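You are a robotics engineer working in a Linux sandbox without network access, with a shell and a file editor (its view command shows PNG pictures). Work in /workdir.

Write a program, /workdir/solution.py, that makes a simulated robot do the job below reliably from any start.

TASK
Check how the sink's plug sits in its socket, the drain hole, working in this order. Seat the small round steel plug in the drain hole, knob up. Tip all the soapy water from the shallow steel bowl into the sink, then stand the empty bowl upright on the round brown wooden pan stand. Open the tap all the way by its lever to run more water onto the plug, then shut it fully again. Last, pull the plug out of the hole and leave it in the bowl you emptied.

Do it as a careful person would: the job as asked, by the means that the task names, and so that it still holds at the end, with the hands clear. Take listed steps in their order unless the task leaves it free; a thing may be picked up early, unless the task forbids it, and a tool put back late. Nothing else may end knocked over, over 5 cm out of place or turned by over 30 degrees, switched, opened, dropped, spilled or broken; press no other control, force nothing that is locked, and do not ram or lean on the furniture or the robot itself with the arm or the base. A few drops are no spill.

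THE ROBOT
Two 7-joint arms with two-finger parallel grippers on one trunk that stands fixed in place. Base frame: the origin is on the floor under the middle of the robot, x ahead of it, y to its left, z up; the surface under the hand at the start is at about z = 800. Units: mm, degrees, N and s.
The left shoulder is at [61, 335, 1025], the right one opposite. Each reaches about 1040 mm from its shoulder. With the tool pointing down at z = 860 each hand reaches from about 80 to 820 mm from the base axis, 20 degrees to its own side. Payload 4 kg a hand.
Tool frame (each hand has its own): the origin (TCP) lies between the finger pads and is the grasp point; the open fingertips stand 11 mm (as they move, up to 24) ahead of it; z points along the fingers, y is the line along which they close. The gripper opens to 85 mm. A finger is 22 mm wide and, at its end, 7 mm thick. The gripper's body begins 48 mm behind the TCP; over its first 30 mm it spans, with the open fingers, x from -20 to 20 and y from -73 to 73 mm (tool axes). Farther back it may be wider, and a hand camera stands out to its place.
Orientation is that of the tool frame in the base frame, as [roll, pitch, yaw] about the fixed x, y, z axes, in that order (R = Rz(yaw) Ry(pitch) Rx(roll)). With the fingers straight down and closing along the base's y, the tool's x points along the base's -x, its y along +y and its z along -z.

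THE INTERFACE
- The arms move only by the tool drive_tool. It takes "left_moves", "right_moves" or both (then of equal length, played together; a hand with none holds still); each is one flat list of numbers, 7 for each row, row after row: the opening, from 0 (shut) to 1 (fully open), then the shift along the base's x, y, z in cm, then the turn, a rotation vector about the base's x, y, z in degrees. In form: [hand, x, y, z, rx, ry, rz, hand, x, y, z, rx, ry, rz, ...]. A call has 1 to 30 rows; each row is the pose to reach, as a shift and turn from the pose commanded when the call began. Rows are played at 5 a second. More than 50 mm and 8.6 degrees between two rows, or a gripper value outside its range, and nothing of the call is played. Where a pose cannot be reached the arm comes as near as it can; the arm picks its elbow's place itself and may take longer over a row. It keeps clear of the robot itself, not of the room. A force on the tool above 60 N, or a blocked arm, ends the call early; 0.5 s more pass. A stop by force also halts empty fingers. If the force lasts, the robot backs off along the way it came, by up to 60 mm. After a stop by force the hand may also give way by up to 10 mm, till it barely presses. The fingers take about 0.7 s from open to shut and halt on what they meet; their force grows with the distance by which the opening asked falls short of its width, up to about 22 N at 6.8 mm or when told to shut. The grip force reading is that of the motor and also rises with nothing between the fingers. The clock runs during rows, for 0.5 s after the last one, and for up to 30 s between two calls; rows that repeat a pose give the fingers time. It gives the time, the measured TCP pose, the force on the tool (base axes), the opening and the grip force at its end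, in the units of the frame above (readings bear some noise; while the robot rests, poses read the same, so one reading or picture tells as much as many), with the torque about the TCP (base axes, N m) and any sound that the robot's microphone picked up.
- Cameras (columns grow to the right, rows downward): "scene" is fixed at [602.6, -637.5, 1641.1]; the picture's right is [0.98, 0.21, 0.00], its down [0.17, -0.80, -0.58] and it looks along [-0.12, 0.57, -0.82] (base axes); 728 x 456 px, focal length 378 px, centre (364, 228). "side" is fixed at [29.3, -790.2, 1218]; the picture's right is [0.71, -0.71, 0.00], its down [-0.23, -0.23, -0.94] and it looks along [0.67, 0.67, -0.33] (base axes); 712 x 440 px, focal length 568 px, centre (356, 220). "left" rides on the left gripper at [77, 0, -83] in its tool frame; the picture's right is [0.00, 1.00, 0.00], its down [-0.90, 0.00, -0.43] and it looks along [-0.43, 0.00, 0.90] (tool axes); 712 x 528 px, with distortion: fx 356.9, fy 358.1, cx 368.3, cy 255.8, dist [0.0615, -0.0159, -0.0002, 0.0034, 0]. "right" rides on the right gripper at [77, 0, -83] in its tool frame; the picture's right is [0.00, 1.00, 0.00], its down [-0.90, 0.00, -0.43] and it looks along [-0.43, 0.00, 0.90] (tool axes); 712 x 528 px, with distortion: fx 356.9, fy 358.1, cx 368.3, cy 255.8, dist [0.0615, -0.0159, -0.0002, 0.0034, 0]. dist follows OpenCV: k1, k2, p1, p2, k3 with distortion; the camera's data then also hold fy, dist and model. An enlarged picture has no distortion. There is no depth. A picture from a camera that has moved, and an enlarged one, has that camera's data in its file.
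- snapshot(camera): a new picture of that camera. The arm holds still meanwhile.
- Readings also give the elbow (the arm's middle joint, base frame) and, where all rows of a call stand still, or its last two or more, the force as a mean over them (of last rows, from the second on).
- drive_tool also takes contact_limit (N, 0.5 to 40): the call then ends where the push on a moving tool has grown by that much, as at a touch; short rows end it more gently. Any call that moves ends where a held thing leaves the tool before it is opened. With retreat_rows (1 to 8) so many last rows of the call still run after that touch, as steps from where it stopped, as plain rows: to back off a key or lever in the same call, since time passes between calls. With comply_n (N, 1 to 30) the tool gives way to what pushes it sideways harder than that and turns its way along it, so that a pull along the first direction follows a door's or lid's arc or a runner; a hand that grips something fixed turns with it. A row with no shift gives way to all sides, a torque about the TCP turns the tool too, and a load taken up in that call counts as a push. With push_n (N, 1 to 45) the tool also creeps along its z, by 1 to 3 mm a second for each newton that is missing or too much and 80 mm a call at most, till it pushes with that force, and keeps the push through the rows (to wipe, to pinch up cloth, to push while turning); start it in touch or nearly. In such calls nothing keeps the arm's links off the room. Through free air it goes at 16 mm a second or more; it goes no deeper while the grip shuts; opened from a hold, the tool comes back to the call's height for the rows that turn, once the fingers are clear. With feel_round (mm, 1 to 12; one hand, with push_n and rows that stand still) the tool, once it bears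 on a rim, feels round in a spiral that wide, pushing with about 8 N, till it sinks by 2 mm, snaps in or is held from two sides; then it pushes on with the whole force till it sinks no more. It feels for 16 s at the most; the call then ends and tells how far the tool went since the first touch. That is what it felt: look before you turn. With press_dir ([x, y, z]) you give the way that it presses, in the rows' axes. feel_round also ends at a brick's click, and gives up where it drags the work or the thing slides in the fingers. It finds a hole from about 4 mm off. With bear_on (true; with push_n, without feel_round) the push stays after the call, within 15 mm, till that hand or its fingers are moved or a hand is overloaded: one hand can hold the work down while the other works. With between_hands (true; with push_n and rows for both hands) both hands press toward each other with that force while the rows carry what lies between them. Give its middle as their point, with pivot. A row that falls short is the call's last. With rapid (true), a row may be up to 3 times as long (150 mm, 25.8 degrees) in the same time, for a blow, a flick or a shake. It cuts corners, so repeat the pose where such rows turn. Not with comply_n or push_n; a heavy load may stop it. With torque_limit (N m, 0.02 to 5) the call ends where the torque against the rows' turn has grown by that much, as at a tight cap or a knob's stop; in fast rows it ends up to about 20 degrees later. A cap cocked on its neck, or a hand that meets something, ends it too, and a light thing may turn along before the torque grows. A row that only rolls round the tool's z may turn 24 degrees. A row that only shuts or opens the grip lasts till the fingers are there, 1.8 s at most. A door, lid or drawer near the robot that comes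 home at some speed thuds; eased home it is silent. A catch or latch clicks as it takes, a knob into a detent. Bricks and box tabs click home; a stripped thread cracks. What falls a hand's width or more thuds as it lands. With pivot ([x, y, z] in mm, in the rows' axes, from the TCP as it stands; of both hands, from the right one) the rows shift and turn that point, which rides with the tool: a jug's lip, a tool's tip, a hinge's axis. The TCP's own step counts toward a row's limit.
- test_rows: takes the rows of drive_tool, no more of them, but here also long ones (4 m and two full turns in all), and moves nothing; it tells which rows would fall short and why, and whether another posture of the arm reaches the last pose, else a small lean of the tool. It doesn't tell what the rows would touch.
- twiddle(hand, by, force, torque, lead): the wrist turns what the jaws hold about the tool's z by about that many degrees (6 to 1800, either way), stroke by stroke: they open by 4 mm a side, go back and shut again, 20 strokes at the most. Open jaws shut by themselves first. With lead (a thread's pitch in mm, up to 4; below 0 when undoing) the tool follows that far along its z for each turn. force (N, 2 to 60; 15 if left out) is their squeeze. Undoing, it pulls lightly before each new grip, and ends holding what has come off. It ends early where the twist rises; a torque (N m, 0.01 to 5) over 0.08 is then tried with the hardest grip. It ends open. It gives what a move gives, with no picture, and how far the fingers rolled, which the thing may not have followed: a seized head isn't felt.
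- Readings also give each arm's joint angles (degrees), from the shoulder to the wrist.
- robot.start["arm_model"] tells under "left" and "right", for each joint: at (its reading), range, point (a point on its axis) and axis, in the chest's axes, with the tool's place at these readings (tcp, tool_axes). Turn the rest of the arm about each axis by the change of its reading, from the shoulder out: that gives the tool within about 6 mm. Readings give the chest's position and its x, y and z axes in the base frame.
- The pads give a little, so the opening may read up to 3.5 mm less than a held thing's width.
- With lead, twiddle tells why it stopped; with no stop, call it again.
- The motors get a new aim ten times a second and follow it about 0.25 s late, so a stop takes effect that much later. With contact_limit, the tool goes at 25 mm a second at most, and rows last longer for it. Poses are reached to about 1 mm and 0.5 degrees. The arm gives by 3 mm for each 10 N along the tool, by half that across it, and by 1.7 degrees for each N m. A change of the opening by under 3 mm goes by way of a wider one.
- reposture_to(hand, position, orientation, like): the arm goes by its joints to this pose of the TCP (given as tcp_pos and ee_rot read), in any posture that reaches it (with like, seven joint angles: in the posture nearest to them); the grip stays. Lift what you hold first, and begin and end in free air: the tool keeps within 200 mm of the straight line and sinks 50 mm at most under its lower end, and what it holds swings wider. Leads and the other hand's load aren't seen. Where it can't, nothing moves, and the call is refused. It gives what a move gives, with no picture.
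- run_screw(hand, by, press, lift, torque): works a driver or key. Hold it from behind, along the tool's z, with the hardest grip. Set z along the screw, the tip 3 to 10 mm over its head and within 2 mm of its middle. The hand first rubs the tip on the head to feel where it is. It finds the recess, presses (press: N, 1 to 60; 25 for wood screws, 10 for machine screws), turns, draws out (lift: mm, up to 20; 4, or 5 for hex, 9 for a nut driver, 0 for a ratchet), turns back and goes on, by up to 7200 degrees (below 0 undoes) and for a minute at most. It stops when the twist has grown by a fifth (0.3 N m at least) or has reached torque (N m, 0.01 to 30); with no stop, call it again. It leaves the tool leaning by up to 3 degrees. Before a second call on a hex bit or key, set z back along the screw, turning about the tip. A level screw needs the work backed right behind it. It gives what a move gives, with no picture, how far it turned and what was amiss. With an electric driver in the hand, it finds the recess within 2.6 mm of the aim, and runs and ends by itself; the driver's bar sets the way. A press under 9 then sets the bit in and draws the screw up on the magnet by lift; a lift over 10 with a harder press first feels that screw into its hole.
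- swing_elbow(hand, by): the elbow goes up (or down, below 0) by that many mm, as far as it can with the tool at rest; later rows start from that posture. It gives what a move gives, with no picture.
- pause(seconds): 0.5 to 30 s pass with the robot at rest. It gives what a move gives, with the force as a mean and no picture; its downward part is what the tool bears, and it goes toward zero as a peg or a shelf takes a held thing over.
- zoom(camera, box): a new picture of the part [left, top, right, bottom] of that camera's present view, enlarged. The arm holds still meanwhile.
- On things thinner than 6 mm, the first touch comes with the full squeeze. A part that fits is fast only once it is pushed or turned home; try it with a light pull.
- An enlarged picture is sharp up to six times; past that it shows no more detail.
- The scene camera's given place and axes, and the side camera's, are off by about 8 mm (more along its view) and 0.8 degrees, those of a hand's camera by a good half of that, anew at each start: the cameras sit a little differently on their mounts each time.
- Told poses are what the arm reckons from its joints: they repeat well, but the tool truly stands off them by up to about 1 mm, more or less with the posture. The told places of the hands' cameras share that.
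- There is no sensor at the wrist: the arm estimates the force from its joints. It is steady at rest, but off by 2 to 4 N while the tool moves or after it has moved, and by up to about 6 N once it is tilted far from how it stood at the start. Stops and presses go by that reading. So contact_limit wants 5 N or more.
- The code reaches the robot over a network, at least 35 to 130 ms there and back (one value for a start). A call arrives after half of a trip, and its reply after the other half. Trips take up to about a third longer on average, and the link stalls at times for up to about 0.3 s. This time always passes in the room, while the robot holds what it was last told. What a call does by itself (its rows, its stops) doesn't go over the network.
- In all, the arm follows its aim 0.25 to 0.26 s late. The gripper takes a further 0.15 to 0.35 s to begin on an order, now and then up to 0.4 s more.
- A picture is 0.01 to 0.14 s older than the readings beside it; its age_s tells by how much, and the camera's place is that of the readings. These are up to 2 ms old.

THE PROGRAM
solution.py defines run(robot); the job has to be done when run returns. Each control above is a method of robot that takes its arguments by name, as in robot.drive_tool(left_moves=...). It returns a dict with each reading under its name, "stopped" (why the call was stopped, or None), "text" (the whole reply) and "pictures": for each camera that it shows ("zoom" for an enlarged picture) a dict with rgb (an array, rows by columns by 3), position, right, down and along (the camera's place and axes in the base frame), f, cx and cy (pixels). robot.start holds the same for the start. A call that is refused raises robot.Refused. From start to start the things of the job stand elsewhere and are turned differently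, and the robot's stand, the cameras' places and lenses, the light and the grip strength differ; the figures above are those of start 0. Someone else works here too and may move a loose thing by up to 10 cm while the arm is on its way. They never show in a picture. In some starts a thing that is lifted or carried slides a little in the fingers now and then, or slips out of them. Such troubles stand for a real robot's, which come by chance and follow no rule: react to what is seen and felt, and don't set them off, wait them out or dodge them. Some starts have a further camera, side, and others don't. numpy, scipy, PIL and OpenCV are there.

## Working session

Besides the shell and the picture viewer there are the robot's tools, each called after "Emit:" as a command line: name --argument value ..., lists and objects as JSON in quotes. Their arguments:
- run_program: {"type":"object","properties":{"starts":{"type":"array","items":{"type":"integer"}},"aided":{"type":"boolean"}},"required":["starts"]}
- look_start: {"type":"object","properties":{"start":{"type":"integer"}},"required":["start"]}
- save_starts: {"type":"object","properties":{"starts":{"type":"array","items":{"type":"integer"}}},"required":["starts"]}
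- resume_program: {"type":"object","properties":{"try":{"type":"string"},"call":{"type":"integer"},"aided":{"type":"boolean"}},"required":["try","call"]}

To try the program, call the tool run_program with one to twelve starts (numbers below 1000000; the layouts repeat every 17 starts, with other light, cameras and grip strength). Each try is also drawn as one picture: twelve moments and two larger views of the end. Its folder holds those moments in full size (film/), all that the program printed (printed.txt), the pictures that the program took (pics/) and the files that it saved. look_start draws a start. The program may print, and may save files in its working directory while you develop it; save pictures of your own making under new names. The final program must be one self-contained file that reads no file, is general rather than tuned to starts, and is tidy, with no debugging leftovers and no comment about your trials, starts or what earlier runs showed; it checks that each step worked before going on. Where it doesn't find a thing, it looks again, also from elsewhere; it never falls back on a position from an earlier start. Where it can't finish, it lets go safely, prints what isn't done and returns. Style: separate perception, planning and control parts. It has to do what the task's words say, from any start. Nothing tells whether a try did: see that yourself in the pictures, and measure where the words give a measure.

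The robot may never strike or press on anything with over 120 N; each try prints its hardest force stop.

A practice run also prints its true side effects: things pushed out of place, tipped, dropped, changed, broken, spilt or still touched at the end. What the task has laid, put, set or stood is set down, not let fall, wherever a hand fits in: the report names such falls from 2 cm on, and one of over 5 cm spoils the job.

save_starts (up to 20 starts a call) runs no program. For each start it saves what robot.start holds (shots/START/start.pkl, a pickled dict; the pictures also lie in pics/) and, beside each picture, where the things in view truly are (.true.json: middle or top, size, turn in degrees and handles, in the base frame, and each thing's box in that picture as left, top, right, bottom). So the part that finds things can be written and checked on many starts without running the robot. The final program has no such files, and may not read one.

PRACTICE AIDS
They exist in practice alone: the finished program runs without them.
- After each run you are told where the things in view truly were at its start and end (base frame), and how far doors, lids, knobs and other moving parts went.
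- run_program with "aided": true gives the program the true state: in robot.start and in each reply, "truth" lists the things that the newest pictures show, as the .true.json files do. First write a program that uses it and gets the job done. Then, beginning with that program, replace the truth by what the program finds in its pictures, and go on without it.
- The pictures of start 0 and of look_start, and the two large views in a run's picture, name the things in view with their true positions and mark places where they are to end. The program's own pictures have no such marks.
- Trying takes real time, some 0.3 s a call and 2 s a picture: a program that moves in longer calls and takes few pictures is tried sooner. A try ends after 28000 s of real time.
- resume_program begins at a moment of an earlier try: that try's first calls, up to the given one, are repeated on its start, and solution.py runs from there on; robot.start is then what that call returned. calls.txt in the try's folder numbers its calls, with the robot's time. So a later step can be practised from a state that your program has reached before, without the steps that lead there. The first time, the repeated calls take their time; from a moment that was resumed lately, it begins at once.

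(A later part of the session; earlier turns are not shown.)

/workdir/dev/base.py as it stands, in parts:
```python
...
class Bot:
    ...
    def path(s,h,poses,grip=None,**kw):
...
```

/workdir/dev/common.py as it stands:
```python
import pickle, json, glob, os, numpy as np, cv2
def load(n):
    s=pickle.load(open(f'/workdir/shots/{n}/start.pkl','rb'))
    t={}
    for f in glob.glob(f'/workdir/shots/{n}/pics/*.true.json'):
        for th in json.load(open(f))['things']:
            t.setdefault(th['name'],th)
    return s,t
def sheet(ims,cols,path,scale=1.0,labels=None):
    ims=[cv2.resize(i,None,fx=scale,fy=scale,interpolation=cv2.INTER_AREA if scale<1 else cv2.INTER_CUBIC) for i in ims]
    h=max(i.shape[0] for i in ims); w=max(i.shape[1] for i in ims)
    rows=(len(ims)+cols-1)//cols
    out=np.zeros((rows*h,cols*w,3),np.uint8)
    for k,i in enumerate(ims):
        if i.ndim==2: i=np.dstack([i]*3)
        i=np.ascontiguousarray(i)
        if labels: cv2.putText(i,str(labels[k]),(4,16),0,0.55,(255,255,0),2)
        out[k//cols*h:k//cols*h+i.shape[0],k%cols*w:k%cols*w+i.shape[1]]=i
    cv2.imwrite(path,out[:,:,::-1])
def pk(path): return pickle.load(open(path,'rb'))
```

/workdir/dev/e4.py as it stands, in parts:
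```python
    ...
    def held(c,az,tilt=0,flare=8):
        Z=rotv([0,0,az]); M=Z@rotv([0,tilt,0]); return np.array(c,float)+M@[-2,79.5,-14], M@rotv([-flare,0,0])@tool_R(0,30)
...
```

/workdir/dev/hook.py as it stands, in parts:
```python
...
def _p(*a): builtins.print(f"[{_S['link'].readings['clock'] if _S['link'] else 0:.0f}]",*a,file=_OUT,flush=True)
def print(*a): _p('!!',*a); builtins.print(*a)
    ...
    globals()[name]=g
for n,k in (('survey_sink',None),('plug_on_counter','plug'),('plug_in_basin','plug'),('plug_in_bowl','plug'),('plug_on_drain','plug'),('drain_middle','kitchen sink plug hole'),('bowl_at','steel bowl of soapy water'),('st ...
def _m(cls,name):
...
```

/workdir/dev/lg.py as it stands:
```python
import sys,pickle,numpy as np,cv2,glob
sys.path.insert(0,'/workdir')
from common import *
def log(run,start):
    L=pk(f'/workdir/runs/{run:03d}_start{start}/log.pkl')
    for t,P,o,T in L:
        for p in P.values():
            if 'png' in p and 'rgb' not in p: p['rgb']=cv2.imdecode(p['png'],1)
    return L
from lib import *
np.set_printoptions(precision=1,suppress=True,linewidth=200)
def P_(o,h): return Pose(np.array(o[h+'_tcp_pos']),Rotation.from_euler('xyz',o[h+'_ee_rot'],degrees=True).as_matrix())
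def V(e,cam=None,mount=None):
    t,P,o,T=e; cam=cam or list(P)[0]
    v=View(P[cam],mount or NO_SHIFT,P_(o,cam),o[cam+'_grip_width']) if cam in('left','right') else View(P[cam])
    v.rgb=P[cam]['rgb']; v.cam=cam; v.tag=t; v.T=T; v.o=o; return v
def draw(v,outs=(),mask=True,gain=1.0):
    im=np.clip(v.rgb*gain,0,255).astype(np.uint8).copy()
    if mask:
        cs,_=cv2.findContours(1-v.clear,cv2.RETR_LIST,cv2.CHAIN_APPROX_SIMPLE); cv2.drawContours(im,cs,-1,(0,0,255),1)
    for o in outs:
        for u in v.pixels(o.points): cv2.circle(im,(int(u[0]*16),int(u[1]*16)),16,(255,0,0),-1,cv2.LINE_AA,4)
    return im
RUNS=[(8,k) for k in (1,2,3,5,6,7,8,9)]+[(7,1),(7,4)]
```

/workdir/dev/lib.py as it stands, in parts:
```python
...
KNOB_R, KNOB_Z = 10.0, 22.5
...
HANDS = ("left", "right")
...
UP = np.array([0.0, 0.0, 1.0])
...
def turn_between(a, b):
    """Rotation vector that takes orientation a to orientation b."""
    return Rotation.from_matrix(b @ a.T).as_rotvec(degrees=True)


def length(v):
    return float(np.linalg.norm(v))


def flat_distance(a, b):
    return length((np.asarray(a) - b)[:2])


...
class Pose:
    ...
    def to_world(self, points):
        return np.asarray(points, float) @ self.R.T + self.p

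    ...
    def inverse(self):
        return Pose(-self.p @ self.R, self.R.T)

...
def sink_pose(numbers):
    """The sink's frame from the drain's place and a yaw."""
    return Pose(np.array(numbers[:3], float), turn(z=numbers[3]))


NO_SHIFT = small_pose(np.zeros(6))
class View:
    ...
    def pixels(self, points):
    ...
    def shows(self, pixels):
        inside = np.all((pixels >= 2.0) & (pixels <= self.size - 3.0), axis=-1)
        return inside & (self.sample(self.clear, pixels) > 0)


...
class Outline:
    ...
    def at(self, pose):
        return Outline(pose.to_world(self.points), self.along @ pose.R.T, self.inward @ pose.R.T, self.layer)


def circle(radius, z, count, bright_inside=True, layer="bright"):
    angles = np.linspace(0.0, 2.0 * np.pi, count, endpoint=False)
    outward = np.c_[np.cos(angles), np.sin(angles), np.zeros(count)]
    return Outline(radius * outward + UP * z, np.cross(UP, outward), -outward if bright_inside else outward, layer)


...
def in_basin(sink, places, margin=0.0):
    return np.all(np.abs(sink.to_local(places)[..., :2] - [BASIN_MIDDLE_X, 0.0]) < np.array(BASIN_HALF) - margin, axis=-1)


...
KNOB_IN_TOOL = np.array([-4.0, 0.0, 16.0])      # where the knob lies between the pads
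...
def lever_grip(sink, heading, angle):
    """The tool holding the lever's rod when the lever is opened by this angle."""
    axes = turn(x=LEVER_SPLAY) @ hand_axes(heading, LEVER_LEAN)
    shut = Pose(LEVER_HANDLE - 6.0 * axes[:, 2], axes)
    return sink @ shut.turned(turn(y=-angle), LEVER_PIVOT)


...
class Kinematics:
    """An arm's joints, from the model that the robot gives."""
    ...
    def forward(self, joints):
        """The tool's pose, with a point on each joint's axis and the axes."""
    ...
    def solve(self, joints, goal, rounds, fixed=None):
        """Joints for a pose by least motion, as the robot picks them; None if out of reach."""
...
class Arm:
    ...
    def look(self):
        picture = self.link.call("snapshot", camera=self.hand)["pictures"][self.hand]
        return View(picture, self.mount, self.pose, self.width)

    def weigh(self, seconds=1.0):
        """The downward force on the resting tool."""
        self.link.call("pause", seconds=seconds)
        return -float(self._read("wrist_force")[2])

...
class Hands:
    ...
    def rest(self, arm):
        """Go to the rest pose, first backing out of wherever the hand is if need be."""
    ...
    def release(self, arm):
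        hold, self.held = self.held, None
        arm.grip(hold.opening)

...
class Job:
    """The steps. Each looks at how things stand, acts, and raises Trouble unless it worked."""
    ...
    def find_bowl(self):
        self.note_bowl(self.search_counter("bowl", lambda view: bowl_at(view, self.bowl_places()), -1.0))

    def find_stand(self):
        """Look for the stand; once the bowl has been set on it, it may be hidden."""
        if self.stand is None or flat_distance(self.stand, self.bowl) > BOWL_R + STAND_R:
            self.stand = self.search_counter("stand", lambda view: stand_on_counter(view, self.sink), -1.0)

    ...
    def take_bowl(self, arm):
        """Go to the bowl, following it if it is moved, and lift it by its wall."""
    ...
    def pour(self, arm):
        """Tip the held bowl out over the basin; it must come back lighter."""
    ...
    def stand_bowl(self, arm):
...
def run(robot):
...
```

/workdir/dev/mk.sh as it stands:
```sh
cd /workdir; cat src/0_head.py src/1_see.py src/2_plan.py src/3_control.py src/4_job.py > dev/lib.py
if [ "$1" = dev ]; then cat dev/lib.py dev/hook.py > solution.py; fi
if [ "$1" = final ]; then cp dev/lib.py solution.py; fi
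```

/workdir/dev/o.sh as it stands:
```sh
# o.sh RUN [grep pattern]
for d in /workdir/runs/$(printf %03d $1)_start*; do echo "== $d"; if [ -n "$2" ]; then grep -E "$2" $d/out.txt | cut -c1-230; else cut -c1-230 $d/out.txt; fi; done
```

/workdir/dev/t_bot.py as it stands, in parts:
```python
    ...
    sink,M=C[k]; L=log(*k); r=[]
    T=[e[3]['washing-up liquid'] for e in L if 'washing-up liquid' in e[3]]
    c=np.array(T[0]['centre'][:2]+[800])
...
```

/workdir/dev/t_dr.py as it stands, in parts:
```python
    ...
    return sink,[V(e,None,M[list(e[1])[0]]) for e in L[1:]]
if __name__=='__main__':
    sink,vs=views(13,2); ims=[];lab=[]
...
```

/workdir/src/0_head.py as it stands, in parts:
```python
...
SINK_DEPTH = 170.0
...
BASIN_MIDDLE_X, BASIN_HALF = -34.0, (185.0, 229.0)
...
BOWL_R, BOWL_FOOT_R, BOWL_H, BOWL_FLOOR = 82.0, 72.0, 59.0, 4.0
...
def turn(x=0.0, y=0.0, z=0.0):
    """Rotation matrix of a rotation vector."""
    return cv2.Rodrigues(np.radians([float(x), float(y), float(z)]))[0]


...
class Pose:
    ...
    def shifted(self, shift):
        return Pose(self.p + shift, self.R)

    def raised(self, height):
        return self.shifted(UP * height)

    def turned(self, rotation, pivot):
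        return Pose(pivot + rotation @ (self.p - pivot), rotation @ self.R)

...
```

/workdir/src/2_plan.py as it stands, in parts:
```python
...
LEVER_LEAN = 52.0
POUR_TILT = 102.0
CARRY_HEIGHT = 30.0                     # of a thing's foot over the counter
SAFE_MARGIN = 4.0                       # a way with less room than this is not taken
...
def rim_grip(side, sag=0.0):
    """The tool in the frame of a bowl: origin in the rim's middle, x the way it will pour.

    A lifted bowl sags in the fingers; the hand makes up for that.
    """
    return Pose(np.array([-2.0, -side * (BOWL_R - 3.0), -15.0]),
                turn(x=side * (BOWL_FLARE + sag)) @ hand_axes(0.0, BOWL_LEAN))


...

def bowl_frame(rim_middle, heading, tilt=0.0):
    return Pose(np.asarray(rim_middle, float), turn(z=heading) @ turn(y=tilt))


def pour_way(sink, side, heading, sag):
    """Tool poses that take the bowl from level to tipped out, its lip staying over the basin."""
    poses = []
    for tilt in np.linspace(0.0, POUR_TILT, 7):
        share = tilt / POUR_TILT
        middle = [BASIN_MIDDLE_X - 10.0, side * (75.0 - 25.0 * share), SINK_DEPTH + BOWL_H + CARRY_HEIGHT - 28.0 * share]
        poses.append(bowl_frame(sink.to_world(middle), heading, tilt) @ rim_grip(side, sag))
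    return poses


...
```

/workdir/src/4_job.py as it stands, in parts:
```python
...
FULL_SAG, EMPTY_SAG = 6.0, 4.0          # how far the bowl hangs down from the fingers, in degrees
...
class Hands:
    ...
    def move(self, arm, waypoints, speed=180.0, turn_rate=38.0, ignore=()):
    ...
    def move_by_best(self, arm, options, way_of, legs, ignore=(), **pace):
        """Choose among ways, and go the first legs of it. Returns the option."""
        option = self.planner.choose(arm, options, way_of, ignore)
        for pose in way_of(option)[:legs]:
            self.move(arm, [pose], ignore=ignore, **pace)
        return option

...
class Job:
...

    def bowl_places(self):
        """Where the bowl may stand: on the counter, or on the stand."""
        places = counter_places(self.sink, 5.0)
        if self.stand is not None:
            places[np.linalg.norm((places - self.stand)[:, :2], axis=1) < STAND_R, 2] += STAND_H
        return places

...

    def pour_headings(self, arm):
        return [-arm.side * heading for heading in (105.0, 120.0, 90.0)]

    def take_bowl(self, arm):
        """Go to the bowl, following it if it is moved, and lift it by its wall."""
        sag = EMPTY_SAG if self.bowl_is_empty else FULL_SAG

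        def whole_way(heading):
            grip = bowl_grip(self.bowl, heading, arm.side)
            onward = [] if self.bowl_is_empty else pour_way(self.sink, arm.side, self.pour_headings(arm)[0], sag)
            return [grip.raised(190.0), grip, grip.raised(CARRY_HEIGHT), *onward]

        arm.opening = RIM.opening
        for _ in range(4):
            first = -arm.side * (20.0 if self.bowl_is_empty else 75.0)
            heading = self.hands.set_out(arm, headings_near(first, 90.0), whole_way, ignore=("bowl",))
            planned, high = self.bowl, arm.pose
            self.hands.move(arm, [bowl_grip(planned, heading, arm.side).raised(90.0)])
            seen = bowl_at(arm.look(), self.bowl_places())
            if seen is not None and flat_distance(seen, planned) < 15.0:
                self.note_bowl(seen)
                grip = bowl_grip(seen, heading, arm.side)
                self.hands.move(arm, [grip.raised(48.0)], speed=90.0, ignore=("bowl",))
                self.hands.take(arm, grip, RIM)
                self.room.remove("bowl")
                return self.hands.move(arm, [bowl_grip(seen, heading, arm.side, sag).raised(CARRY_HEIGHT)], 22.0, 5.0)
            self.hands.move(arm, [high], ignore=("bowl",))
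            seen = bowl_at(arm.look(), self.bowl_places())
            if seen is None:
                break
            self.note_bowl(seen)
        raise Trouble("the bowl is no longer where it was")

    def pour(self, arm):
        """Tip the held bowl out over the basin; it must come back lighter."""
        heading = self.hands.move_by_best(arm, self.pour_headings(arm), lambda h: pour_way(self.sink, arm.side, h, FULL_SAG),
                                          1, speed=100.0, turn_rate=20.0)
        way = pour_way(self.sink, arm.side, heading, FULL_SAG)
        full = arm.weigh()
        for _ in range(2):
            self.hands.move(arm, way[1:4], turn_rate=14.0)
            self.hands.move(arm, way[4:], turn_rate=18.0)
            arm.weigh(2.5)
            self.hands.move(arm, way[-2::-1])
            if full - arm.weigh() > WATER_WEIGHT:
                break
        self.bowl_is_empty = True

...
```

```bash
cd /workdir; sed 's/np.float64//g' runs/016_start9/out.txt | grep -vE 'bottle|survey \[|posture  \[' | cut -c1-190 | head -42; echo; grep -E '!!|stop |plug_on_drain|drain_mid' runs/016_start11/out.txt runs/016_start4/out.txt -h | cut -c1-190
```

```text
[25] choose_with_posture survey ((-53.0), array([  5.5,  20.2,   0. , 120.9, -81.9,  31.7, 118.2])) cpu 0.0
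[46] choose_with_posture survey ((53.0), array([  5.6,  20.2,   0. , 120.9, -81.9,  31.7, 118.1])) cpu 0.0
[66] survey_sink [624.1   0.5 630.8] -0.08 [ 2.  -0.2 -8.1 -0.   0.2  0.5] [ 0.2 -2.3  3.7  0.1 -0.   0. ]
[66] plug_on_counter [456.6 385.2 800.8] err [-0.4 -0.8  0.8]
[66] choose_with_posture take_plug (((62.19211024073307), 1.0), array([  34.4,    6.9,    0. ,  111.3,   38.1,   71.2, -112.4])) cpu 7.1
[86] plug_on_counter [456.8 385.5 800.8] err [-0.2 -0.5  0.8]
[95] choose seat_plug -35.69795254788987 cpu 0.2
[98] !! STOP seat_plug stopped in row 11 (left hand): the held thing left the tool; the commanded pose is now the measured one [493.4, 244.5, 870.7] [-0.4, -2.3, -0.5] 0.0
[99] !! Trouble in the step 'seat the plug in the drain': the plug slipped out of the fingers
[99] choose  0 cpu 0.0
[110] plug_on_counter [475.1 322.9 800.8] err [-0.9 -0.1  0.8]
[110] choose_with_posture take_plug (((38.29978140434923), 1.0), array([  41. ,   -1.1,    0. ,  119.9,   41.4,   60.9, -100. ])) cpu 6.6
[128] plug_on_counter [475.  322.5 800.8] err [-1.  -0.5  0.8]
[136] choose seat_plug -35.69795254788987 cpu 0.2
[140] !! STOP seat_plug stopped in row 16 (left hand): the held thing left the tool; the commanded pose is now the measured one [547.5, 65.0, 872.5] [0.2, -1.2, -2.6] 0.0
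[141] !! Trouble in the step 'seat the plug in the drain': the plug slipped out of the fingers
[141] choose  5 cpu 0.0
[154] plug_on_counter None 
[154] plug_on_counter None 
[154] choose_with_posture look_into_basin ((-35.69795254788987), array([  26.2,   30.3,    0. ,  117.1, -118.2,    6.3,  126. ])) cpu 0.6
[166] plug_in_basin [649.5 182.5 630.8] err [-0.5 -0.5  0.8]
[166] choose_with_posture take_plug (((55.46968492742594), 1.0), array([  40.4,   48.4,    0. ,   76.5,   40. ,   65.6, -116.4])) cpu 6.7
[194] plug_in_basin [649.5 183.1 630.8] err [-0.5  0.1  0.8]
[202] choose seat_plug -35.69795254788987 cpu 0.2
[212] stop seat_plug  [619.7, 3.5, 667.6] [0.2, -1.0, -1.1] 20.5
[216] plug_on_drain [624.4  -0.5 630.8] err [-0.6  0.5  0.8]
[216] drain_middle [623.    0.2 630.8] err [-0.   0.2  0.8]
[218] choose_with_posture seat_plug [32.3  2.5 30.  93.6 -2.6 59.3  3.2] cpu 0.0
[228] bowl_at [ 390.9 -396.6  800.8] err [-0.1  0.4  0.8]
[228] stand_on_counter [ 678.2 -417.6  800.8] err [-0.8 -1.6  0.8]
[228] choose_with_posture take_bowl ((90.0), array([-74. ,   5.7, -30. , 112.4, -23.9,  80.2, 143.7])) cpu 1.0
[243] bowl_at [ 390.2 -397.9  800.8] err [-0.8 -0.9  0.8]
[253] choose pour 90.0 cpu 0.1
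[260] !! STOP pour stopped in row 12 (right hand): the held thing left the tool; the commanded pose is now the measured one [479.9, -109.8, 874.2] [-1.1, 2.3, -1.3] 0.0
[261] !! Trouble in the step 'tip the bowl out and stand it on the pan stand': the bowl slipped out of the fingers
[261] choose  0 cpu 0.0
[272] bowl_at None 
[272] bowl_at None 
[272] choose_with_posture counter_views ((0.0), array([ -2.9, -14.7,   0. , 115.4,  -1.5,  54.3,   3.5])) cpu 0.0
[275] bowl_at None 
[275] choose_with_posture counter_views ((0.0), array([-1.3, 21. ,  0. , 77.1, -0.7, 56.9,  1.6])) cpu 0.0
[279] bowl_at None 

[90] !! STOP lift_plug stopped in row 6 (left hand): the held thing left the tool; the commanded pose is now the measured one [581.1, 412.7, 869.5] [0.5, 3.2, 1.1] 0.0
[92] !! Trouble in the step 'seat the plug in the drain': the plug slipped out of the fingers
[133] stop seat_plug  [570.1, 3.1, 670.8] [-2.5, 3.6, -0.1] 19.9
[137] plug_on_drain [575.   -0.9 632. ] err [1.  1.1 2. ]
[137] drain_middle [574.1   0.1 632. ] err [1.1 0.1 2. ]
[212] stop stand_bowl  [657.9, -322.4, 859.7] [0.5, -0.4, 0.8] 4.0
[244] stop turn_lever  [716.7, -69.0, 917.5] [-1.2, -2.1, 1.4] 13.2
[251] stop turn_lever  [775.7, -67.2, 942.3] [-3.5, -2.0, 0.2] 11.2
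[275] plug_on_drain [570.9  -1.1 632. ] err [-3.1  0.9  2. ]
[285] plug_on_drain [571.6  -0.8 632. ] err [-2.4  1.2  2. ]
[296] !! Trouble in the step 'pull the plug and leave it in the bowl': the plug slipped out of the fingers
[325] plug_on_drain None 
[407] stop stow_plug  [683.6, -392.6, 857.4] [0.2, 0.1, 1.7] 19.9
[415] !! The job is done.
[118] stop seat_plug  [718.2, 0.7, 665.7] [-1.9, 1.4, 2.1] 20.8
[122] plug_on_drain [723.6  -3.4 627.5] err [-1.4 -1.4 -2.5]
[122] drain_middle [721.5  -1.6 627.5] err [-1.5 -1.6 -2.5]
[134] stop seat_plug  [715.8, 0.2, 665.9] [-1.6, 0.5, 2.6] 20.8
[138] plug_on_drain [721.3  -3.5 627.5] err [-1.7 -0.5 -2.5]
[138] drain_middle [721.2  -1.3 627.5] err [-1.8 -1.3 -2.5]
[151] stop seat_plug  [716.6, 0.4, 666.4] [-2.4, 1.4, 3.2] 20.8
[154] plug_on_drain [720.9  -3.5 627.5] err [-2.1 -1.5 -2.5]
[154] drain_middle [721.4  -1.5 627.5] err [-1.6 -1.5 -2.5]
[166] stop seat_plug  [715.9, -0.2, 666.0] [-1.2, 1.2, 3.1] 20.8
[170] plug_on_drain [721.6  -4.  627.5] err [-2.4 -1.  -2.5]
[170] drain_middle [721.3  -1.4 627.5] err [-1.7 -1.4 -2.5]
[178] !! Trouble in the step 'seat the plug in the drain': the plug does not come to sit in the middle of the drain
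[182] stop   [716.0, -3.1, 665.3] [-2.1, 2.0, 2.8] 20.8
[218] plug_on_drain [723.4  -4.1 627.5] err [-0.6  0.9 -2.5]
[232] stop seat_plug  [718.6, -4.8, 665.9] [-1.8, 0.0, 1.0] 20.3
[236] plug_on_drain [723.1   0.  627.5] err [-0.9  1.  -2.5]
[236] drain_middle [723.4   1.  627.5] err [ 0.4  1.  -2.5]
[306] stop stand_bowl  [838.4, -311.9, 855.8] [-0.2, 0.5, 0.5] 4.7
[332] stop turn_lever  [869.6, -69.8, 913.6] [0.4, 1.0, 0.2] 11.7
[337] stop turn_lever  [923.8, -68.6, 939.2] [-6.2, -0.5, -1.8] 11.2
[353] plug_on_drain [723.1   1.  627.5] err [-0.9  2.  -2.5]
[362] plug_on_drain [722.9   2.1 627.5] err [-1.1  3.1 -2.5]
[388] stop stow_plug  [860.8, -382.7, 852.0] [-1.3, 0.7, 0.6] 20.0
[397] !! The job is done.
```

```bash
cd /workdir
python - <<'E'
s=open('src/2_plan.py').read()
s=s.replace("Pose(np.array([-2.0, -side * (BOWL_R - 3.0), -15.0]),","Pose(np.array([-2.0, -side * (BOWL_R - 4.0), -22.0]),")
a=s.index('def pour_way'); b=s.index('def bowl_place')
s=s[:a]+'''def pour_way(sink, side, x, sag):
    """Tool poses that tip the bowl over the basin's edge, at x along it.

    As long as it is full the bowl stays low over the counter, where it has not far to fall.
    """
    edge = np.array([x, side * BASIN_HALF[1], SINK_DEPTH])
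    level = bowl_frame(edge + [0.0, side * 25.0, CARRY_HEIGHT + BOWL_H], -90.0 * side)
    return [sink @ level.turned(turn(x=side * POUR_TILT * share), edge).shifted(
        share * np.array([0.0, -side * 15.0, 20.0])) @ rim_grip(side, sag) for share in np.linspace(0.0, 1.0, 7)]


'''+s[b:]
s=s.replace('''def bowl_frame(rim_middle, heading, tilt=0.0):
    return Pose(np.asarray(rim_middle, float), turn(z=heading) @ turn(y=tilt))''','''def bowl_frame(rim_middle, heading):
    return Pose(np.asarray(rim_middle, float), turn(z=heading))''')
s=s.replace("POUR_TILT = 102.0\nCARRY_HEIGHT = 30.0 ","POUR_TILT = 100.0\nPOUR_PLACES = (-55.0, -40.0, -20.0, -70.0)     # along the basin's edge\nCARRY_HEIGHT = 22.0 ")
open('src/2_plan.py','w').write(s)
s=open('src/4_job.py').read()
s=s.replace('''    def pour_headings(self, arm):
        return [-arm.side * heading for heading in (105.0, 120.0, 90.0)]

''','')
s=s.replace("pour_way(self.sink, arm.side, self.pour_headings(arm)[0], sag)","pour_way(self.sink, arm.side, POUR_PLACES[1], sag)")
s=s.replace("grip.raised(48.0)], speed=90.0","grip.raised(55.0)], speed=90.0").replace("arm.side).raised(90.0)])","arm.side).raised(97.0)])")
a=s.index('        heading = self.hands.move_by_best(arm, self.pour_headings'); b=s.index('            if full - arm.weigh()')
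s=s[:a]+'''        x = self.hands.move_by_best(arm, POUR_PLACES, lambda x: pour_way(self.sink, arm.side, x, FULL_SAG),
                                    1, speed=100.0, turn_rate=20.0)
        way = pour_way(self.sink, arm.side, x, FULL_SAG)
        full = arm.weigh()
        for _ in range(2):
            self.hands.move(arm, way[1:], turn_rate=27.0)
            arm.weigh(1.5)
            self.hands.move(arm, way[-2::-1])
'''+s[b:]
open('src/4_job.py','w').write(s)
E
sh dev/mk.sh; cat dev/fake.py; python - <<'E'
import sys; sys.path.insert(0,'/workdir/dev')
from common import *
s,t=load(9); print([k for k in s]); print(t['steel bowl of soapy water']); print(s['text'][:300] if 'text' in s else '')
E
```

```text
from lg import *
class FArm:
    def __init__(s,st,hand):
        s.hand=hand; s.side=1. if hand=='left' else -1.; s.model=Kinematics(st,hand); s.joints=np.array(st[hand+'_joint angles'])
    @property
    def pose(s): return s.model.forward(s.joints)[0]
def world(n,dx=None):
    st,t=load(n); d=np.array(t['kitchen sink plug hole']['top'])
    if dx: d[0]=dx
    sink=Pose(d,np.eye(3)); arms={h:FArm(st,h) for h in('left','right')}; room=Room(sink); plan=Planner(arms,room)
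    for a in arms.values(): a.joints=a.model.easy_posture(camera_over(sink.to_world([-70,a.side*290,SINK_DEPTH]),440,-a.side*5))
    return st,t,sink,arms,room,plan
def trace(plan,a,way,ignore=()):
    qs=[a.joints]
    for k,w in enumerate(way):
        for pose in subdivide(a.model.forward(qs[-1])[0],[w],30,7):
            q=a.model.step_to(qs[-1],pose,6)
            if q is None: return f'fail@{k} {np.round(qs[-1])}'
            qs.append(q)
    m=plan.margins(a,qs,ignore); return f'min {m.min():.0f} at {m.argmin()}/{len(m)} {np.round(qs[m.argmin()])}'
def ik(K,goal,q3,q7=0):
    q=np.array([q3*.8,25,q3,110,0,50,q7],float)
    for k in range(40):
        tool,points,axes=K.forward(q)
        e=np.r_[(goal.p-tool.p)/300,np.radians(turn_between(tool.R,goal.R))]
        if length(e)<2e-3: return q
        J=np.vstack([np.cross(axes,tool.p-points).T/300,axes.T]); J[:,2]=0
        d=np.degrees(J.T@np.linalg.solve(J@J.T+1e-3*np.eye(6),e))
        q=np.clip(q+d*min(1,20/np.abs(d).max()),K.low,K.high)
['stopped', 'text', 'clock', 'left_tcp_pos', 'left_ee_rot', 'left_wrist_force', 'left_moment', 'left_grip_width', 'left_finger_force', 'left_joint angles', 'left_elbow', 'right_tcp_pos', 'right_ee_rot', 'right_wrist_force', 'right_moment', 'right_grip_width', 'right_finger_force', 'right_joint angles', 'right_elbow', 'chest position', 'chest axes', 'pictures', 'arm_model']
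{'name': 'steel bowl of soapy water', 'centre': [391.0, -397.0, 829.0], 'size': [164.0, 164.0, 59.0], 'yaw': -100.0, 'tilt': 0, 'foot_top_z': [800.0, 859.0], 'box': [294, 281, 364, 332]}
clock: 0.0
left_tcp_pos: [438.0, 139.4, 1138.5]
left_ee_rot: [180.0, 0.0, -180.0]
left_wrist_force: [0.0, 0.0, 0.0]
left_moment: [0.0, 0.0, 0.0]
left_grip_width: 85.2
left_finger_force: 0.1
left_joint angles: [5.3, 17.7, -31.4, 71.0, 9.2, 93.7, 145.0]
left_elbow: [185.0, 324.8, 1426.7]
right_tcp_pos
```

```bash
cd /workdir/dev && cat > fake.py <<'E'
"""Kinematic stand-in for the robot: checks planning and job logic with perception replaced by the truth."""
import sys,time; sys.path.insert(0,'/workdir/dev')
import lib
from lib import *
from common import load
np.set_printoptions(precision=0,suppress=True,linewidth=200)
CAM=Pose(np.array([77.,0,-83]),np.array([[0,1,0],[-.9026,0,-.4305],[-.4305,0,.9026]]).T)
class Fake:
    class Refused(Exception): pass
    def __init__(s,n,rng,slip=0.0,move=0.0,**place):
        s.start,t=load(n); s.rng=rng; s.slip=slip; s.move=move; s.drain=np.array(t['kitchen sink plug hole']['top'],float); s.sink=Pose(s.drain,np.eye(3))
        f=lambda k:np.array(t[k]['centre'][:2]+[800.]) if k in t else None
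        s.at={'plug':f('plug'),'bowl':f('steel bowl of soapy water'),'stand':f('wooden pan stand'),'bottle':f('washing-up liquid')}
        if s.at['stand'] is None: s.at['stand']=np.array([s.drain[0]+150,-380,800.])
        if s.at['bottle'] is None: s.at['bottle']=np.array([s.drain[0]+130,400,800.])
        for k,v in place.items(): s.at[k]=s.drain+np.array(v,float)
        s.K={h:Kinematics(s.start,h) for h in HANDS}; s.q={h:np.array(s.start[h+'_joint angles']) for h in HANDS}; s.w={h:85. for h in HANDS}
        s.held=None; s.lever=0.; s.maxlever=0; s.water=4.; s.clock=0.; s.events=[]; s.calls=0; s.carried={'plug':0,'bowl':0}
    def pose(s,h): return s.K[h].forward(s.q[h])[0]
    def reply(s,stopped=None):
        s.calls+=1; o={'stopped':stopped,'text':'','clock':s.clock}
        for h in HANDS:
            P=s.pose(h); o|={h+'_tcp_pos':P.p,h+'_ee_rot':Rotation.from_matrix(P.R).as_euler('xyz',degrees=True),h+'_joint angles':s.q[h].copy(),h+'_grip_width':s.w[h],
              h+'_wrist_force':[0,0,-(s.water if s.held and s.held[:2]==(h,'bowl') else 0)]}
        return o
    def support(s,name,p):
        if name=='plug' and flat_distance(p,s.at['bowl'])<45: return s.at['bowl'][2]+4
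        if in_basin(s.sink,p): return 630.
        return 813. if flat_distance(p,s.at['stand'])<72 else 800.
    def drop(s,scatter=0):
        h,name,rel=s.held; s.held=None
        if name=='lever': return
        p=s.at[name]; fall=p[2]-s.support(name,p); p=p+np.r_[s.rng.normal(size=2)*scatter*fall,0]*1.0
        if in_basin(s.sink,s.at[name]):
            r=40 if name=='plug' else 92; l=p-s.drain; l[0]=np.clip(l[0],-219+r,151-r); l[1]=np.clip(l[1],-229+r,229-r); p=l+s.drain
        p[2]=s.support(name,p); s.at[name]=p
        if scatter: s.events.append(f'slip {name} {fall:.0f} -> {p-s.drain}')
    def grip(s,h,w):
        P=s.pose(h)
        if s.held and s.held[0]==h:
            if w>25: s.drop(); s.w[h]=w
            return
        if w<1 and s.w[h]>25:
            if length(P.to_world(KNOB_IN_TOOL)-s.at['plug']-UP*KNOB_Z)<8: s.held=(h,'plug',P.inverse()@Pose(s.at['plug'],np.eye(3))); s.w[h]=20.5; return
            if abs(flat_distance(P.p,s.at['bowl'])-78)<10 and 10<P.p[2]-s.at['bowl'][2]<55: s.held=(h,'bowl',P.inverse()@Pose(s.at['bowl'],np.eye(3))); s.w[h]=5.5; return
            if length(P.p-lever_grip(s.sink,30,s.lever).p)<12: s.held=(h,'lever',(P.R,s.lever)); s.w[h]=11.5; return
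        s.w[h]=w
    def drive_tool(s,contact_limit=None,**kw):
        (k,rows),=kw.items(); h=k.split('_')[0]; P0=s.pose(h); last=P0
        for row in np.reshape(rows,(-1,7)):
            goal=Pose(P0.p+10*row[1:4],turn(*row[4:])@P0.R)
            if length(goal.p-last.p)>50 or length(turn_between(last.R,goal.R))>8.6: raise s.Refused('long row')
            last=goal; s.grip(h,row[0]*85); s.clock+=.2
            q=s.K[h].solve(s.q[h],goal,8)
            if q is None: s.events.append('unreachable row'); return s.reply()
            s.q[h]=q; P=s.pose(h)
            if s.held and s.held[0]==h:
                name,rel=s.held[1:]
                if name=='lever':
                    a=rel[1]-turn_between(rel[0],P.R)[1]; s.lever=np.clip(a,0,40); s.maxlever=max(s.maxlever,s.lever)
                    if contact_limit and (a>44 or a<-2.4): return s.reply('touch')
                    continue
                B=P@rel; s.at[name]=B.p; s.carried[name]+=.2
                if name=='bowl' and B.R[2,2]<0.1: s.water=0.
                if contact_limit and B.p[2]<s.support(name,B.p)+(0 if name=='plug' else 4): return s.reply('touch')
                if B.R[2,2]>.9 and not contact_limit and s.rng.random()<s.slip*.2 and B.p[2]>s.support(name,B.p)+8: s.drop(.25); s.w[h]=0.; return s.reply('left the tool')
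        s.clock+=.5; return s.reply()
    def reposture_to(s,hand,position,orientation,like):
        q=s.K[hand].solve(np.array(like),Pose(np.array(position),Rotation.from_euler('xyz',orientation,degrees=True).as_matrix()),10)
        if q is None: raise s.Refused('unreachable')
        s.q[hand]=q; s.clock+=2
        if s.rng.random()<s.move:
            name=s.rng.choice(['plug','bowl','stand']); p=s.at[name]
            for _ in range(30):
                a=s.rng.uniform(0,6.3); n=p+s.rng.uniform(40,100)*np.array([np.cos(a),np.sin(a),0]); l=n-s.drain; R={'plug':34,'bowl':82,'stand':72,'bottle':40}
                if p[2]==800 and not (name=='stand' and flat_distance(p,s.at['bowl'])<50) and -335+R[name]<l[0]<273-R[name] and 240+R[name]*.8<abs(l[1])<487-R[name] and all(flat_distance(n,v)>R[name]+R[k] for k,v in s.at.items() if k!=name):
                    s.at[name]=n; s.events.append(f'moved {name} {l}'); s.move=0; break
        return s.reply()
    def pause(s,seconds): s.clock+=seconds; return s.reply()
    def snapshot(s,camera):
        C=s.pose(camera)@CAM; p=dict(s.start['pictures'][camera]); p.update(position=C.p,right=C.R[:,0],down=C.R[:,1],along=C.R[:,2]); return {'pictures':{camera:p},'stopped':None}
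def patch(r):
    def vis(v,name,rad,z,share=.55): return not(r.held and r.held[1]==name) and v.shows(v.pixels(circle(rad,z,24).points+r.at[name])).mean()>share
    N=lambda name:r.at[name]+np.r_[r.rng.normal(size=2)*.5,0]
    inb=lambda:in_basin(r.sink,r.at['plug']); inbowl=lambda:flat_distance(r.at['plug'],r.at['bowl'])<45
    lib.rough_sink=lambda views:r.drain.copy(); lib.survey_sink=lambda *a:(r.sink,{h:NO_SHIFT for h in HANDS})
    lib.plug_on_counter=lambda v,s:N('plug') if vis(v,'plug',33,5) and not inb() and not inbowl() else None
    lib.plug_in_basin=lambda v,s:N('plug') if vis(v,'plug',33,5) and inb() and length(v.camera.p-r.at['plug'])<520 else None
    lib.plug_on_drain=lambda v,s:N('plug') if vis(v,'plug',27,5) and flat_distance(r.at['plug'],r.drain)<25 else None
    lib.plug_in_bowl=lambda v,b:N('plug') if vis(v,'plug',33,5) and inbowl() else None
    lib.drain_is_open=lambda v,s:flat_distance(r.at['plug'],r.drain)>25
    lib.drain_middle=lambda v,s:r.drain
    lib.bowl_at=lambda v,places:N('bowl') if vis(v,'bowl',82,59,.45) and np.min(np.linalg.norm(places-r.at['bowl'],axis=1))<16 else None
    lib.stand_on_counter=lambda v,s:N('stand') if vis(v,'stand',72,6) and flat_distance(r.at['stand'],r.at['bowl'])>100 else None
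    lib.stand_beside_bowl=lambda v,s,b:N('stand') if 30<flat_distance(r.at['stand'],r.at['bowl'])<160 else None
    lib.bottle_on_counter=lambda v,s:N('bottle') if vis(v,'bottle',30,0,.3) else None
    lib.stream_fit=lambda v,s:.5*(r.lever>3)
def go(n,seed=0,verbose=False,**kw):
    r=Fake(n,np.random.default_rng(seed),**kw); patch(r); lib.print=lambda *a:r.events.append(a[0].replace('Trouble in the step ','')[:150]); t=time.process_time(); lib.run(r)
    ok=flat_distance(r.at['bowl'],r.at['stand'])<25 and flat_distance(r.at['plug'],r.at['bowl'])<45 and r.water==0 and r.maxlever==40 and r.lever==0 and not r.held
    print(n,seed,'OK ' if ok else 'BAD',f"t{r.clock:.0f} cpu{time.process_time()-t:.0f} carry {r.carried['plug']:.0f}/{r.carried['bowl']:.0f}",' | '.join(e for e in r.events if e!='The job is done.') if verbose or not ok else sum("':" in e for e in r.events),flush=True); return ok
if __name__=='__main__':
    from multiprocessing import Pool
    import functools
    def one(a): return go(a[0],a[1],**kw)
    kw=eval(sys.argv[2]) if len(sys.argv)>2 else {}
    cases=[c if isinstance(c,tuple) else (c,0) for c in eval(sys.argv[1])]
    with Pool(2) as p: res=p.map(one,cases,1)
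    print(sum(res),'of',len(res))
E
export OMP_NUM_THREADS=1 OPENBLAS_NUM_THREADS=1; time python fake.py 'range(17)' 'dict(verbose=True)' 2>&1 | tail -30
```

```text
0 0 OK  t235 cpu10 carry 23/24 
1 0 OK  t263 cpu11 carry 26/26 unreachable row
2 0 OK  t240 cpu12 carry 25/23 
3 0 OK  t248 cpu17 carry 30/25 'seat the plug in the drain': the way ahead is not clear
5 0 OK  t247 cpu10 carry 23/26 
4 0 OK  t259 cpu17 carry 30/23 'seat the plug in the drain': the way ahead is not clear
7 0 OK  t240 cpu10 carry 24/24 
6 0 OK  t225 cpu11 carry 23/25 
8 0 OK  t221 cpu12 carry 25/25 
9 0 OK  t248 cpu12 carry 24/26 
10 0 OK  t237 cpu11 carry 24/24 
11 0 OK  t257 cpu12 carry 26/25 
12 0 OK  t244 cpu11 carry 23/25 
13 0 OK  t232 cpu11 carry 24/24 
14 0 OK  t222 cpu12 carry 24/25 
15 0 OK  t218 cpu11 carry 24/24 
16 0 OK  t241 cpu12 carry 24/25 
17 of 17
real	1m48.784s
user	3m24.184s
sys	0m0.535s
```

```bash
cd /workdir && cat > dev/e10.py <<'E'

_orig_bowl_at=bowl_at
def _run(robot):
    job=Job(robot); H=job.hands; arm=job.arms['right']
    job.room.sink=sink_pose([*_T['kitchen sink plug hole']['top'],0])
    foot=lambda n:np.array(_T[n]['centre'][:2]+[_T[n]['foot_top_z'][0]],float)
    globals()['bowl_at']=lambda v,p:foot('steel bowl of soapy water')
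    for a in job.arms.values(): H.rest(a)
    job.find_bowl(); job.find_stand()
    def rep(tag):
        arm.look(); t=_T['steel bowl of soapy water']; _p(tag,t['centre'],t['tilt'],t['foot_top_z'],'tcp',arm.pose.p,arm.width)
    w0=arm.weigh(); job.take_bowl(arm); rep('lifted'); arm.weigh()
    if MODE=='drop':
        H.release(arm); arm.weigh(2.0); rep('dropped'); H.move(arm,[arm.pose.raised(150)],ignore=('bowl',)); arm.look(); return
    job.pour(arm); rep('poured'); job.stand_bowl(arm); rep('stood')
E
(cat dev/lib.py dev/hook.py dev/e10.py; echo "MODE='pour'") > solution.py
```

```text
(no output)
```

Emit:
run_program --starts '[1,4,5]' --aided true

```text
start 1: the program ran to its end; ended at 107 s after 48 calls; force stops 0; side effects: none; picture: runs/017_start1/film.png
truly, at the start (base frame, mm): plug middle [295.0, 402.0, 813.0], turned -4.0 degrees; kitchen sink plug hole top [573.0, 0.0, 630.0], turned -90.0 degrees; steel bowl of soapy water middle [331.0, -368.0, 829.0], turned 125.0 degrees; sink bowl middle [544.0, 0.0, 642.0], turned -90.0 degrees; wooden pan stand middle [684.0, -406.0, 807.0], turned 11.0 degrees; tap lever middle [778.0, -60.0, 872.0], turned to 0.0 degrees (shut 0.0, open 40.0); tap spout middle [700.0, 0.0, 1072.0], turned to 0.0 degrees (shut 0.0, open 60.0)
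truly, at the end (base frame, mm): plug middle [295.0, 402.0, 813.0], turned -4.0 degrees; kitchen sink plug hole top [573.0, 0.0, 630.0], turned -90.0 degrees; steel bowl of soapy water middle [691.0, -411.0, 842.0], turned 31.0 degrees; sink bowl middle [544.0, 0.0, 642.0], turned -90.0 degrees; wooden pan stand middle [684.0, -406.0, 807.0], turned 11.0 degrees; tap lever middle [778.0, -60.0, 872.0], turned to 0.0 degrees (shut 0.0, open 40.0); sponge middle [625.0, -610.0, 816.0]; tap spout middle [700.0, 0.0, 1072.0], turned to 0.0 degrees (shut 0.0, open 60.0); dial middle [760.0, -660.0, 848.0], turned to 0.0 degrees (shut 0.0, open 355.0); washing-up liquid middle [730.0, 442.0, 912.0], turned -90.0 degrees; kitchen timer middle [760.0, -660.0, 817.0], turned -90.0 degrees; kitchen scale middle [420.0, -630.0, 809.0], turned -90.0 degrees
truly, parts that move: tap lever turns from 0 (shut) to 40 (open) degrees: 0 at the start, 0 to 0 on the way, 0 at the end; tap spout turns from 0 (shut) to 60 (open) degrees: 0 at the start, 0 to 0 on the way, 0 at the end; kitchen scale tare button slides from 0 (shut) to 2 (open) mm: -0 at the start, -0 to -0 on the way, -0 at the end; dial turns from 0 (shut) to 355 (open) degrees: 0 at the start, 0 to 0 on the way, 0 at the end

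start 4: the program ran to its end; ended at 85 s after 41 calls; force stops 0; side effects: none; picture: runs/017_start4/film.png
truly, at the start (base frame, mm): plug middle [523.0, 457.0, 813.0], turned -101.0 degrees; kitchen sink plug hole top [723.0, 0.0, 630.0], turned -90.0 degrees; steel bowl of soapy water middle [609.0, -400.0, 829.0], turned -93.0 degrees; sink bowl middle [694.0, 0.0, 642.0], turned -90.0 degrees; wooden pan stand middle [867.0, -385.0, 807.0], turned -69.0 degrees; tap lever middle [928.0, -60.0, 872.0], turned to 0.0 degrees (shut 0.0, open 40.0); tap spout middle [850.0, 0.0, 1072.0], turned to 0.0 degrees (shut 0.0, open 60.0)
truly, at the end (base frame, mm): plug middle [523.0, 457.0, 813.0], turned -101.0 degrees; kitchen sink plug hole top [723.0, 0.0, 630.0], turned -90.0 degrees; steel bowl of soapy water middle [871.0, -382.0, 842.0], turned -147.0 degrees; sink bowl middle [694.0, 0.0, 642.0], turned -90.0 degrees; wooden pan stand middle [867.0, -385.0, 807.0], turned -69.0 degrees; tap lever middle [928.0, -60.0, 872.0], turned to 0.0 degrees (shut 0.0, open 40.0); tap spout middle [850.0, 0.0, 1072.0], turned to 0.0 degrees (shut 0.0, open 60.0); sponge middle [775.0, -610.0, 816.0]; dial middle [910.0, -660.0, 848.0], turned to 0.0 degrees (shut 0.0, open 355.0); washing-up liquid middle [909.0, 390.0, 912.0], turned -90.0 degrees; kitchen timer middle [910.0, -660.0, 817.0], turned -90.0 degrees
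truly, parts that move: tap lever turns from 0 (shut) to 40 (open) degrees: 0 at the start, 0 to 0 on the way, 0 at the end; tap spout turns from 0 (shut) to 60 (open) degrees: 0 at the start, 0 to 0 on the way, 0 at the end; kitchen scale tare button slides from 0 (shut) to 2 (open) mm: -0 at the start, -0 to -0 on the way, -0 at the end; dial turns from 0 (shut) to 355 (open) degrees: 0 at the start, 0 to 0 on the way, 0 at the end

start 5: the program ran to its end; ended at 90 s after 42 calls; force stops 0; side effects: none; picture: runs/017_start5/film.png
truly, at the start (base frame, mm): plug middle [610.0, 327.0, 813.0], turned 8.0 degrees; kitchen sink plug hole top [573.0, 0.0, 630.0], turned -90.0 degrees; steel bowl of soapy water middle [352.0, -386.0, 829.0], turned -168.0 degrees; sink bowl middle [544.0, 0.0, 642.0], turned -90.0 degrees; wooden pan stand middle [742.0, -361.0, 807.0], turned -115.0 degrees; tap lever middle [778.0, -60.0, 872.0], turned to 0.0 degrees (shut 0.0, open 40.0); tap spout middle [700.0, 0.0, 1072.0], turned to 0.0 degrees (shut 0.0, open 60.0)
truly, at the end (base frame, mm): plug middle [610.0, 327.0, 813.0], turned 8.0 degrees; kitchen sink plug hole top [573.0, 0.0, 630.0], turned -90.0 degrees; steel bowl of soapy water middle [738.0, -350.0, 842.0], turned 108.0 degrees; sink bowl middle [544.0, 0.0, 642.0], turned -90.0 degrees; wooden pan stand middle [742.0, -361.0, 807.0], turned -115.0 degrees; tap lever middle [778.0, -60.0, 872.0], turned to 0.0 degrees (shut 0.0, open 40.0); tap spout middle [700.0, 0.0, 1072.0], turned to 0.0 degrees (shut 0.0, open 60.0); sponge middle [625.0, -610.0, 816.0]; washing-up liquid middle [770.0, 390.0, 912.0], turned -90.0 degrees; dial middle [760.0, -660.0, 848.0],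 turned to 0.0 degrees (shut 0.0, open 355.0); kitchen timer middle [760.0, -660.0, 817.0], turned -90.0 degrees
truly, parts that move: tap lever turns from 0 (shut) to 40 (open) degrees: 0 at the start, 0 to 0 on the way, 0 at the end; tap spout turns from 0 (shut) to 60 (open) degrees: 0 at the start, 0 to 0 on the way, 0 at the end; kitchen scale tare button slides from 0 (shut) to 2 (open) mm: -0 at the start, -0 to -0 on the way, -0 at the end; dial turns from 0 (shut) to 355 (open) degrees: 0 at the start, 0 to 0 on the way, 0 at the end
```

```bash
cd /workdir && sh dev/o.sh 17 'lifted|weigh|poured|stood|stop|!!|choose' | sed 's/np.float64//g' | grep -v find_bowl | cut -c1-150; cd dev; python - <<'E'
from lg import *
ims=[]
for k in (1,4,5):
    L=log(17,k); ims+=[L[i][1]['right']['rgb'] for i in (-3,-2,-1)]
sheet(ims,3,'../view/a.png',0.55)
E
```

```text
== /workdir/runs/017_start1
[0] choose_with_posture  [ 4.9 -4.   0.  99.8 -0.  59.2  0.1] cpu 0.0
[12] choose_with_posture  [ 5.  -4.   0.  99.8 -0.  59.2 -0. ] cpu 0.0
[25] weigh  -0.7 
[25] choose_with_posture take_bowl ((105.0), array([-76. ,   4.4, -30. , 115.2, -18.4,  84.8, 158.4])) cpu 0.9
[50] lifted [332.0, -364.0, 829.0] 0 [800.0, 859.0] tcp [ 255.8 -389.2  859.3] 4.0
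[51] weigh  -2.5 
[51] choose pour -20.0 cpu 0.1
[58] weigh pour -8.2 
[68] weigh pour -0.3 
[76] weigh pour -5.8 
[86] weigh pour 0.5 
[94] weigh pour -6.1 
[94] poured [556.0, -249.0, 837.0] 4 [800.0, 873.0] tcp [ 474.9 -255.6  861.3] 3.1
[95] choose stand_bowl 20.0 cpu 0.0
[101] stop stand_bowl  [661.0, -337.4, 871.8] [-2.7, 0.7, 1.3] 3.1
[102] stop stand_bowl  [659.7, -337.9, 871.6] [-3.2, 0.6, 0.7] 3.1
[107] stood [691.0, -411.0, 842.0] 0 [813.0, 872.0] tcp [ 659.8 -337.7 1021.4] 35.9
== /workdir/runs/017_start4
[0] choose_with_posture  [ 3.2 16.4  0.  76.4 -0.8 62.2  2. ] cpu 0.0
[12] choose_with_posture  [ 3.3 16.5  0.  76.4 -0.8 62.2  2. ] cpu 0.0
[25] weigh  -0.3 
[25] choose_with_posture take_bowl ((75.0), array([-25.9,  21.2,   0. ,  92.2, -33.4,  68.7, 116.1])) cpu 0.8
[47] lifted [604.0, -400.0, 852.0] 3 [817.0, 887.0] tcp [ 532.6 -381.5  858.1] 5.7
[49] weigh  5.4 
[49] choose pour -20.0 cpu 0.1
[54] weigh pour 5.2 
[64] weigh pour 0.9 
[71] weigh pour 1.1 
[71] poured [699.0, -253.0, 855.0] 5 [819.0, 892.0] tcp [ 624.6 -255.6  859.3] 5.2
[72] choose stand_bowl 20.0 cpu 0.0
[80] stop stand_bowl  [845.0, -314.4, 851.3] [-0.2, 1.6, 1.0] 5.7
[85] stood [871.0, -382.0, 842.0] 0 [813.0, 872.0] tcp [ 845.  -314.3 1001.2] 35.9
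== /workdir/runs/017_start5
[0] choose_with_posture  [ 5.  -4.   0.  99.8 -0.  59.2  0. ] cpu 0.0
[11] choose_with_posture  [ 5.  -4.   0.  99.8 -0.  59.2  0. ] cpu 0.0
[25] weigh  -1.0 
[25] choose_with_posture take_bowl ((105.0), array([-73.8,   8.4, -30. , 111.2, -17.4,  84.4, 155.6])) cpu 0.9
[50] lifted [348.0, -387.0, 854.0] 3 [818.0, 889.0] tcp [ 276.7 -408.7  858.3] 6.8
[52] weigh  5.9 
[52] choose pour -20.0 cpu 0.1
[58] weigh pour 4.6 
[68] weigh pour 1.4 
[76] weigh pour 0.3 
[76] poured [549.0, -255.0, 855.0] 4 [819.0, 892.0] tcp [ 474.5 -256.4  858.8] 6.4
[77] choose stand_bowl 20.0 cpu 0.0
[85] stop stand_bowl  [709.4, -280.6, 850.6] [-0.2, -0.4, 1.6] 6.4
[90] stood [738.0, -350.0, 842.0] 0 [813.0, 872.0] tcp [ 709.8 -280.8 1000.6] 36.0
```

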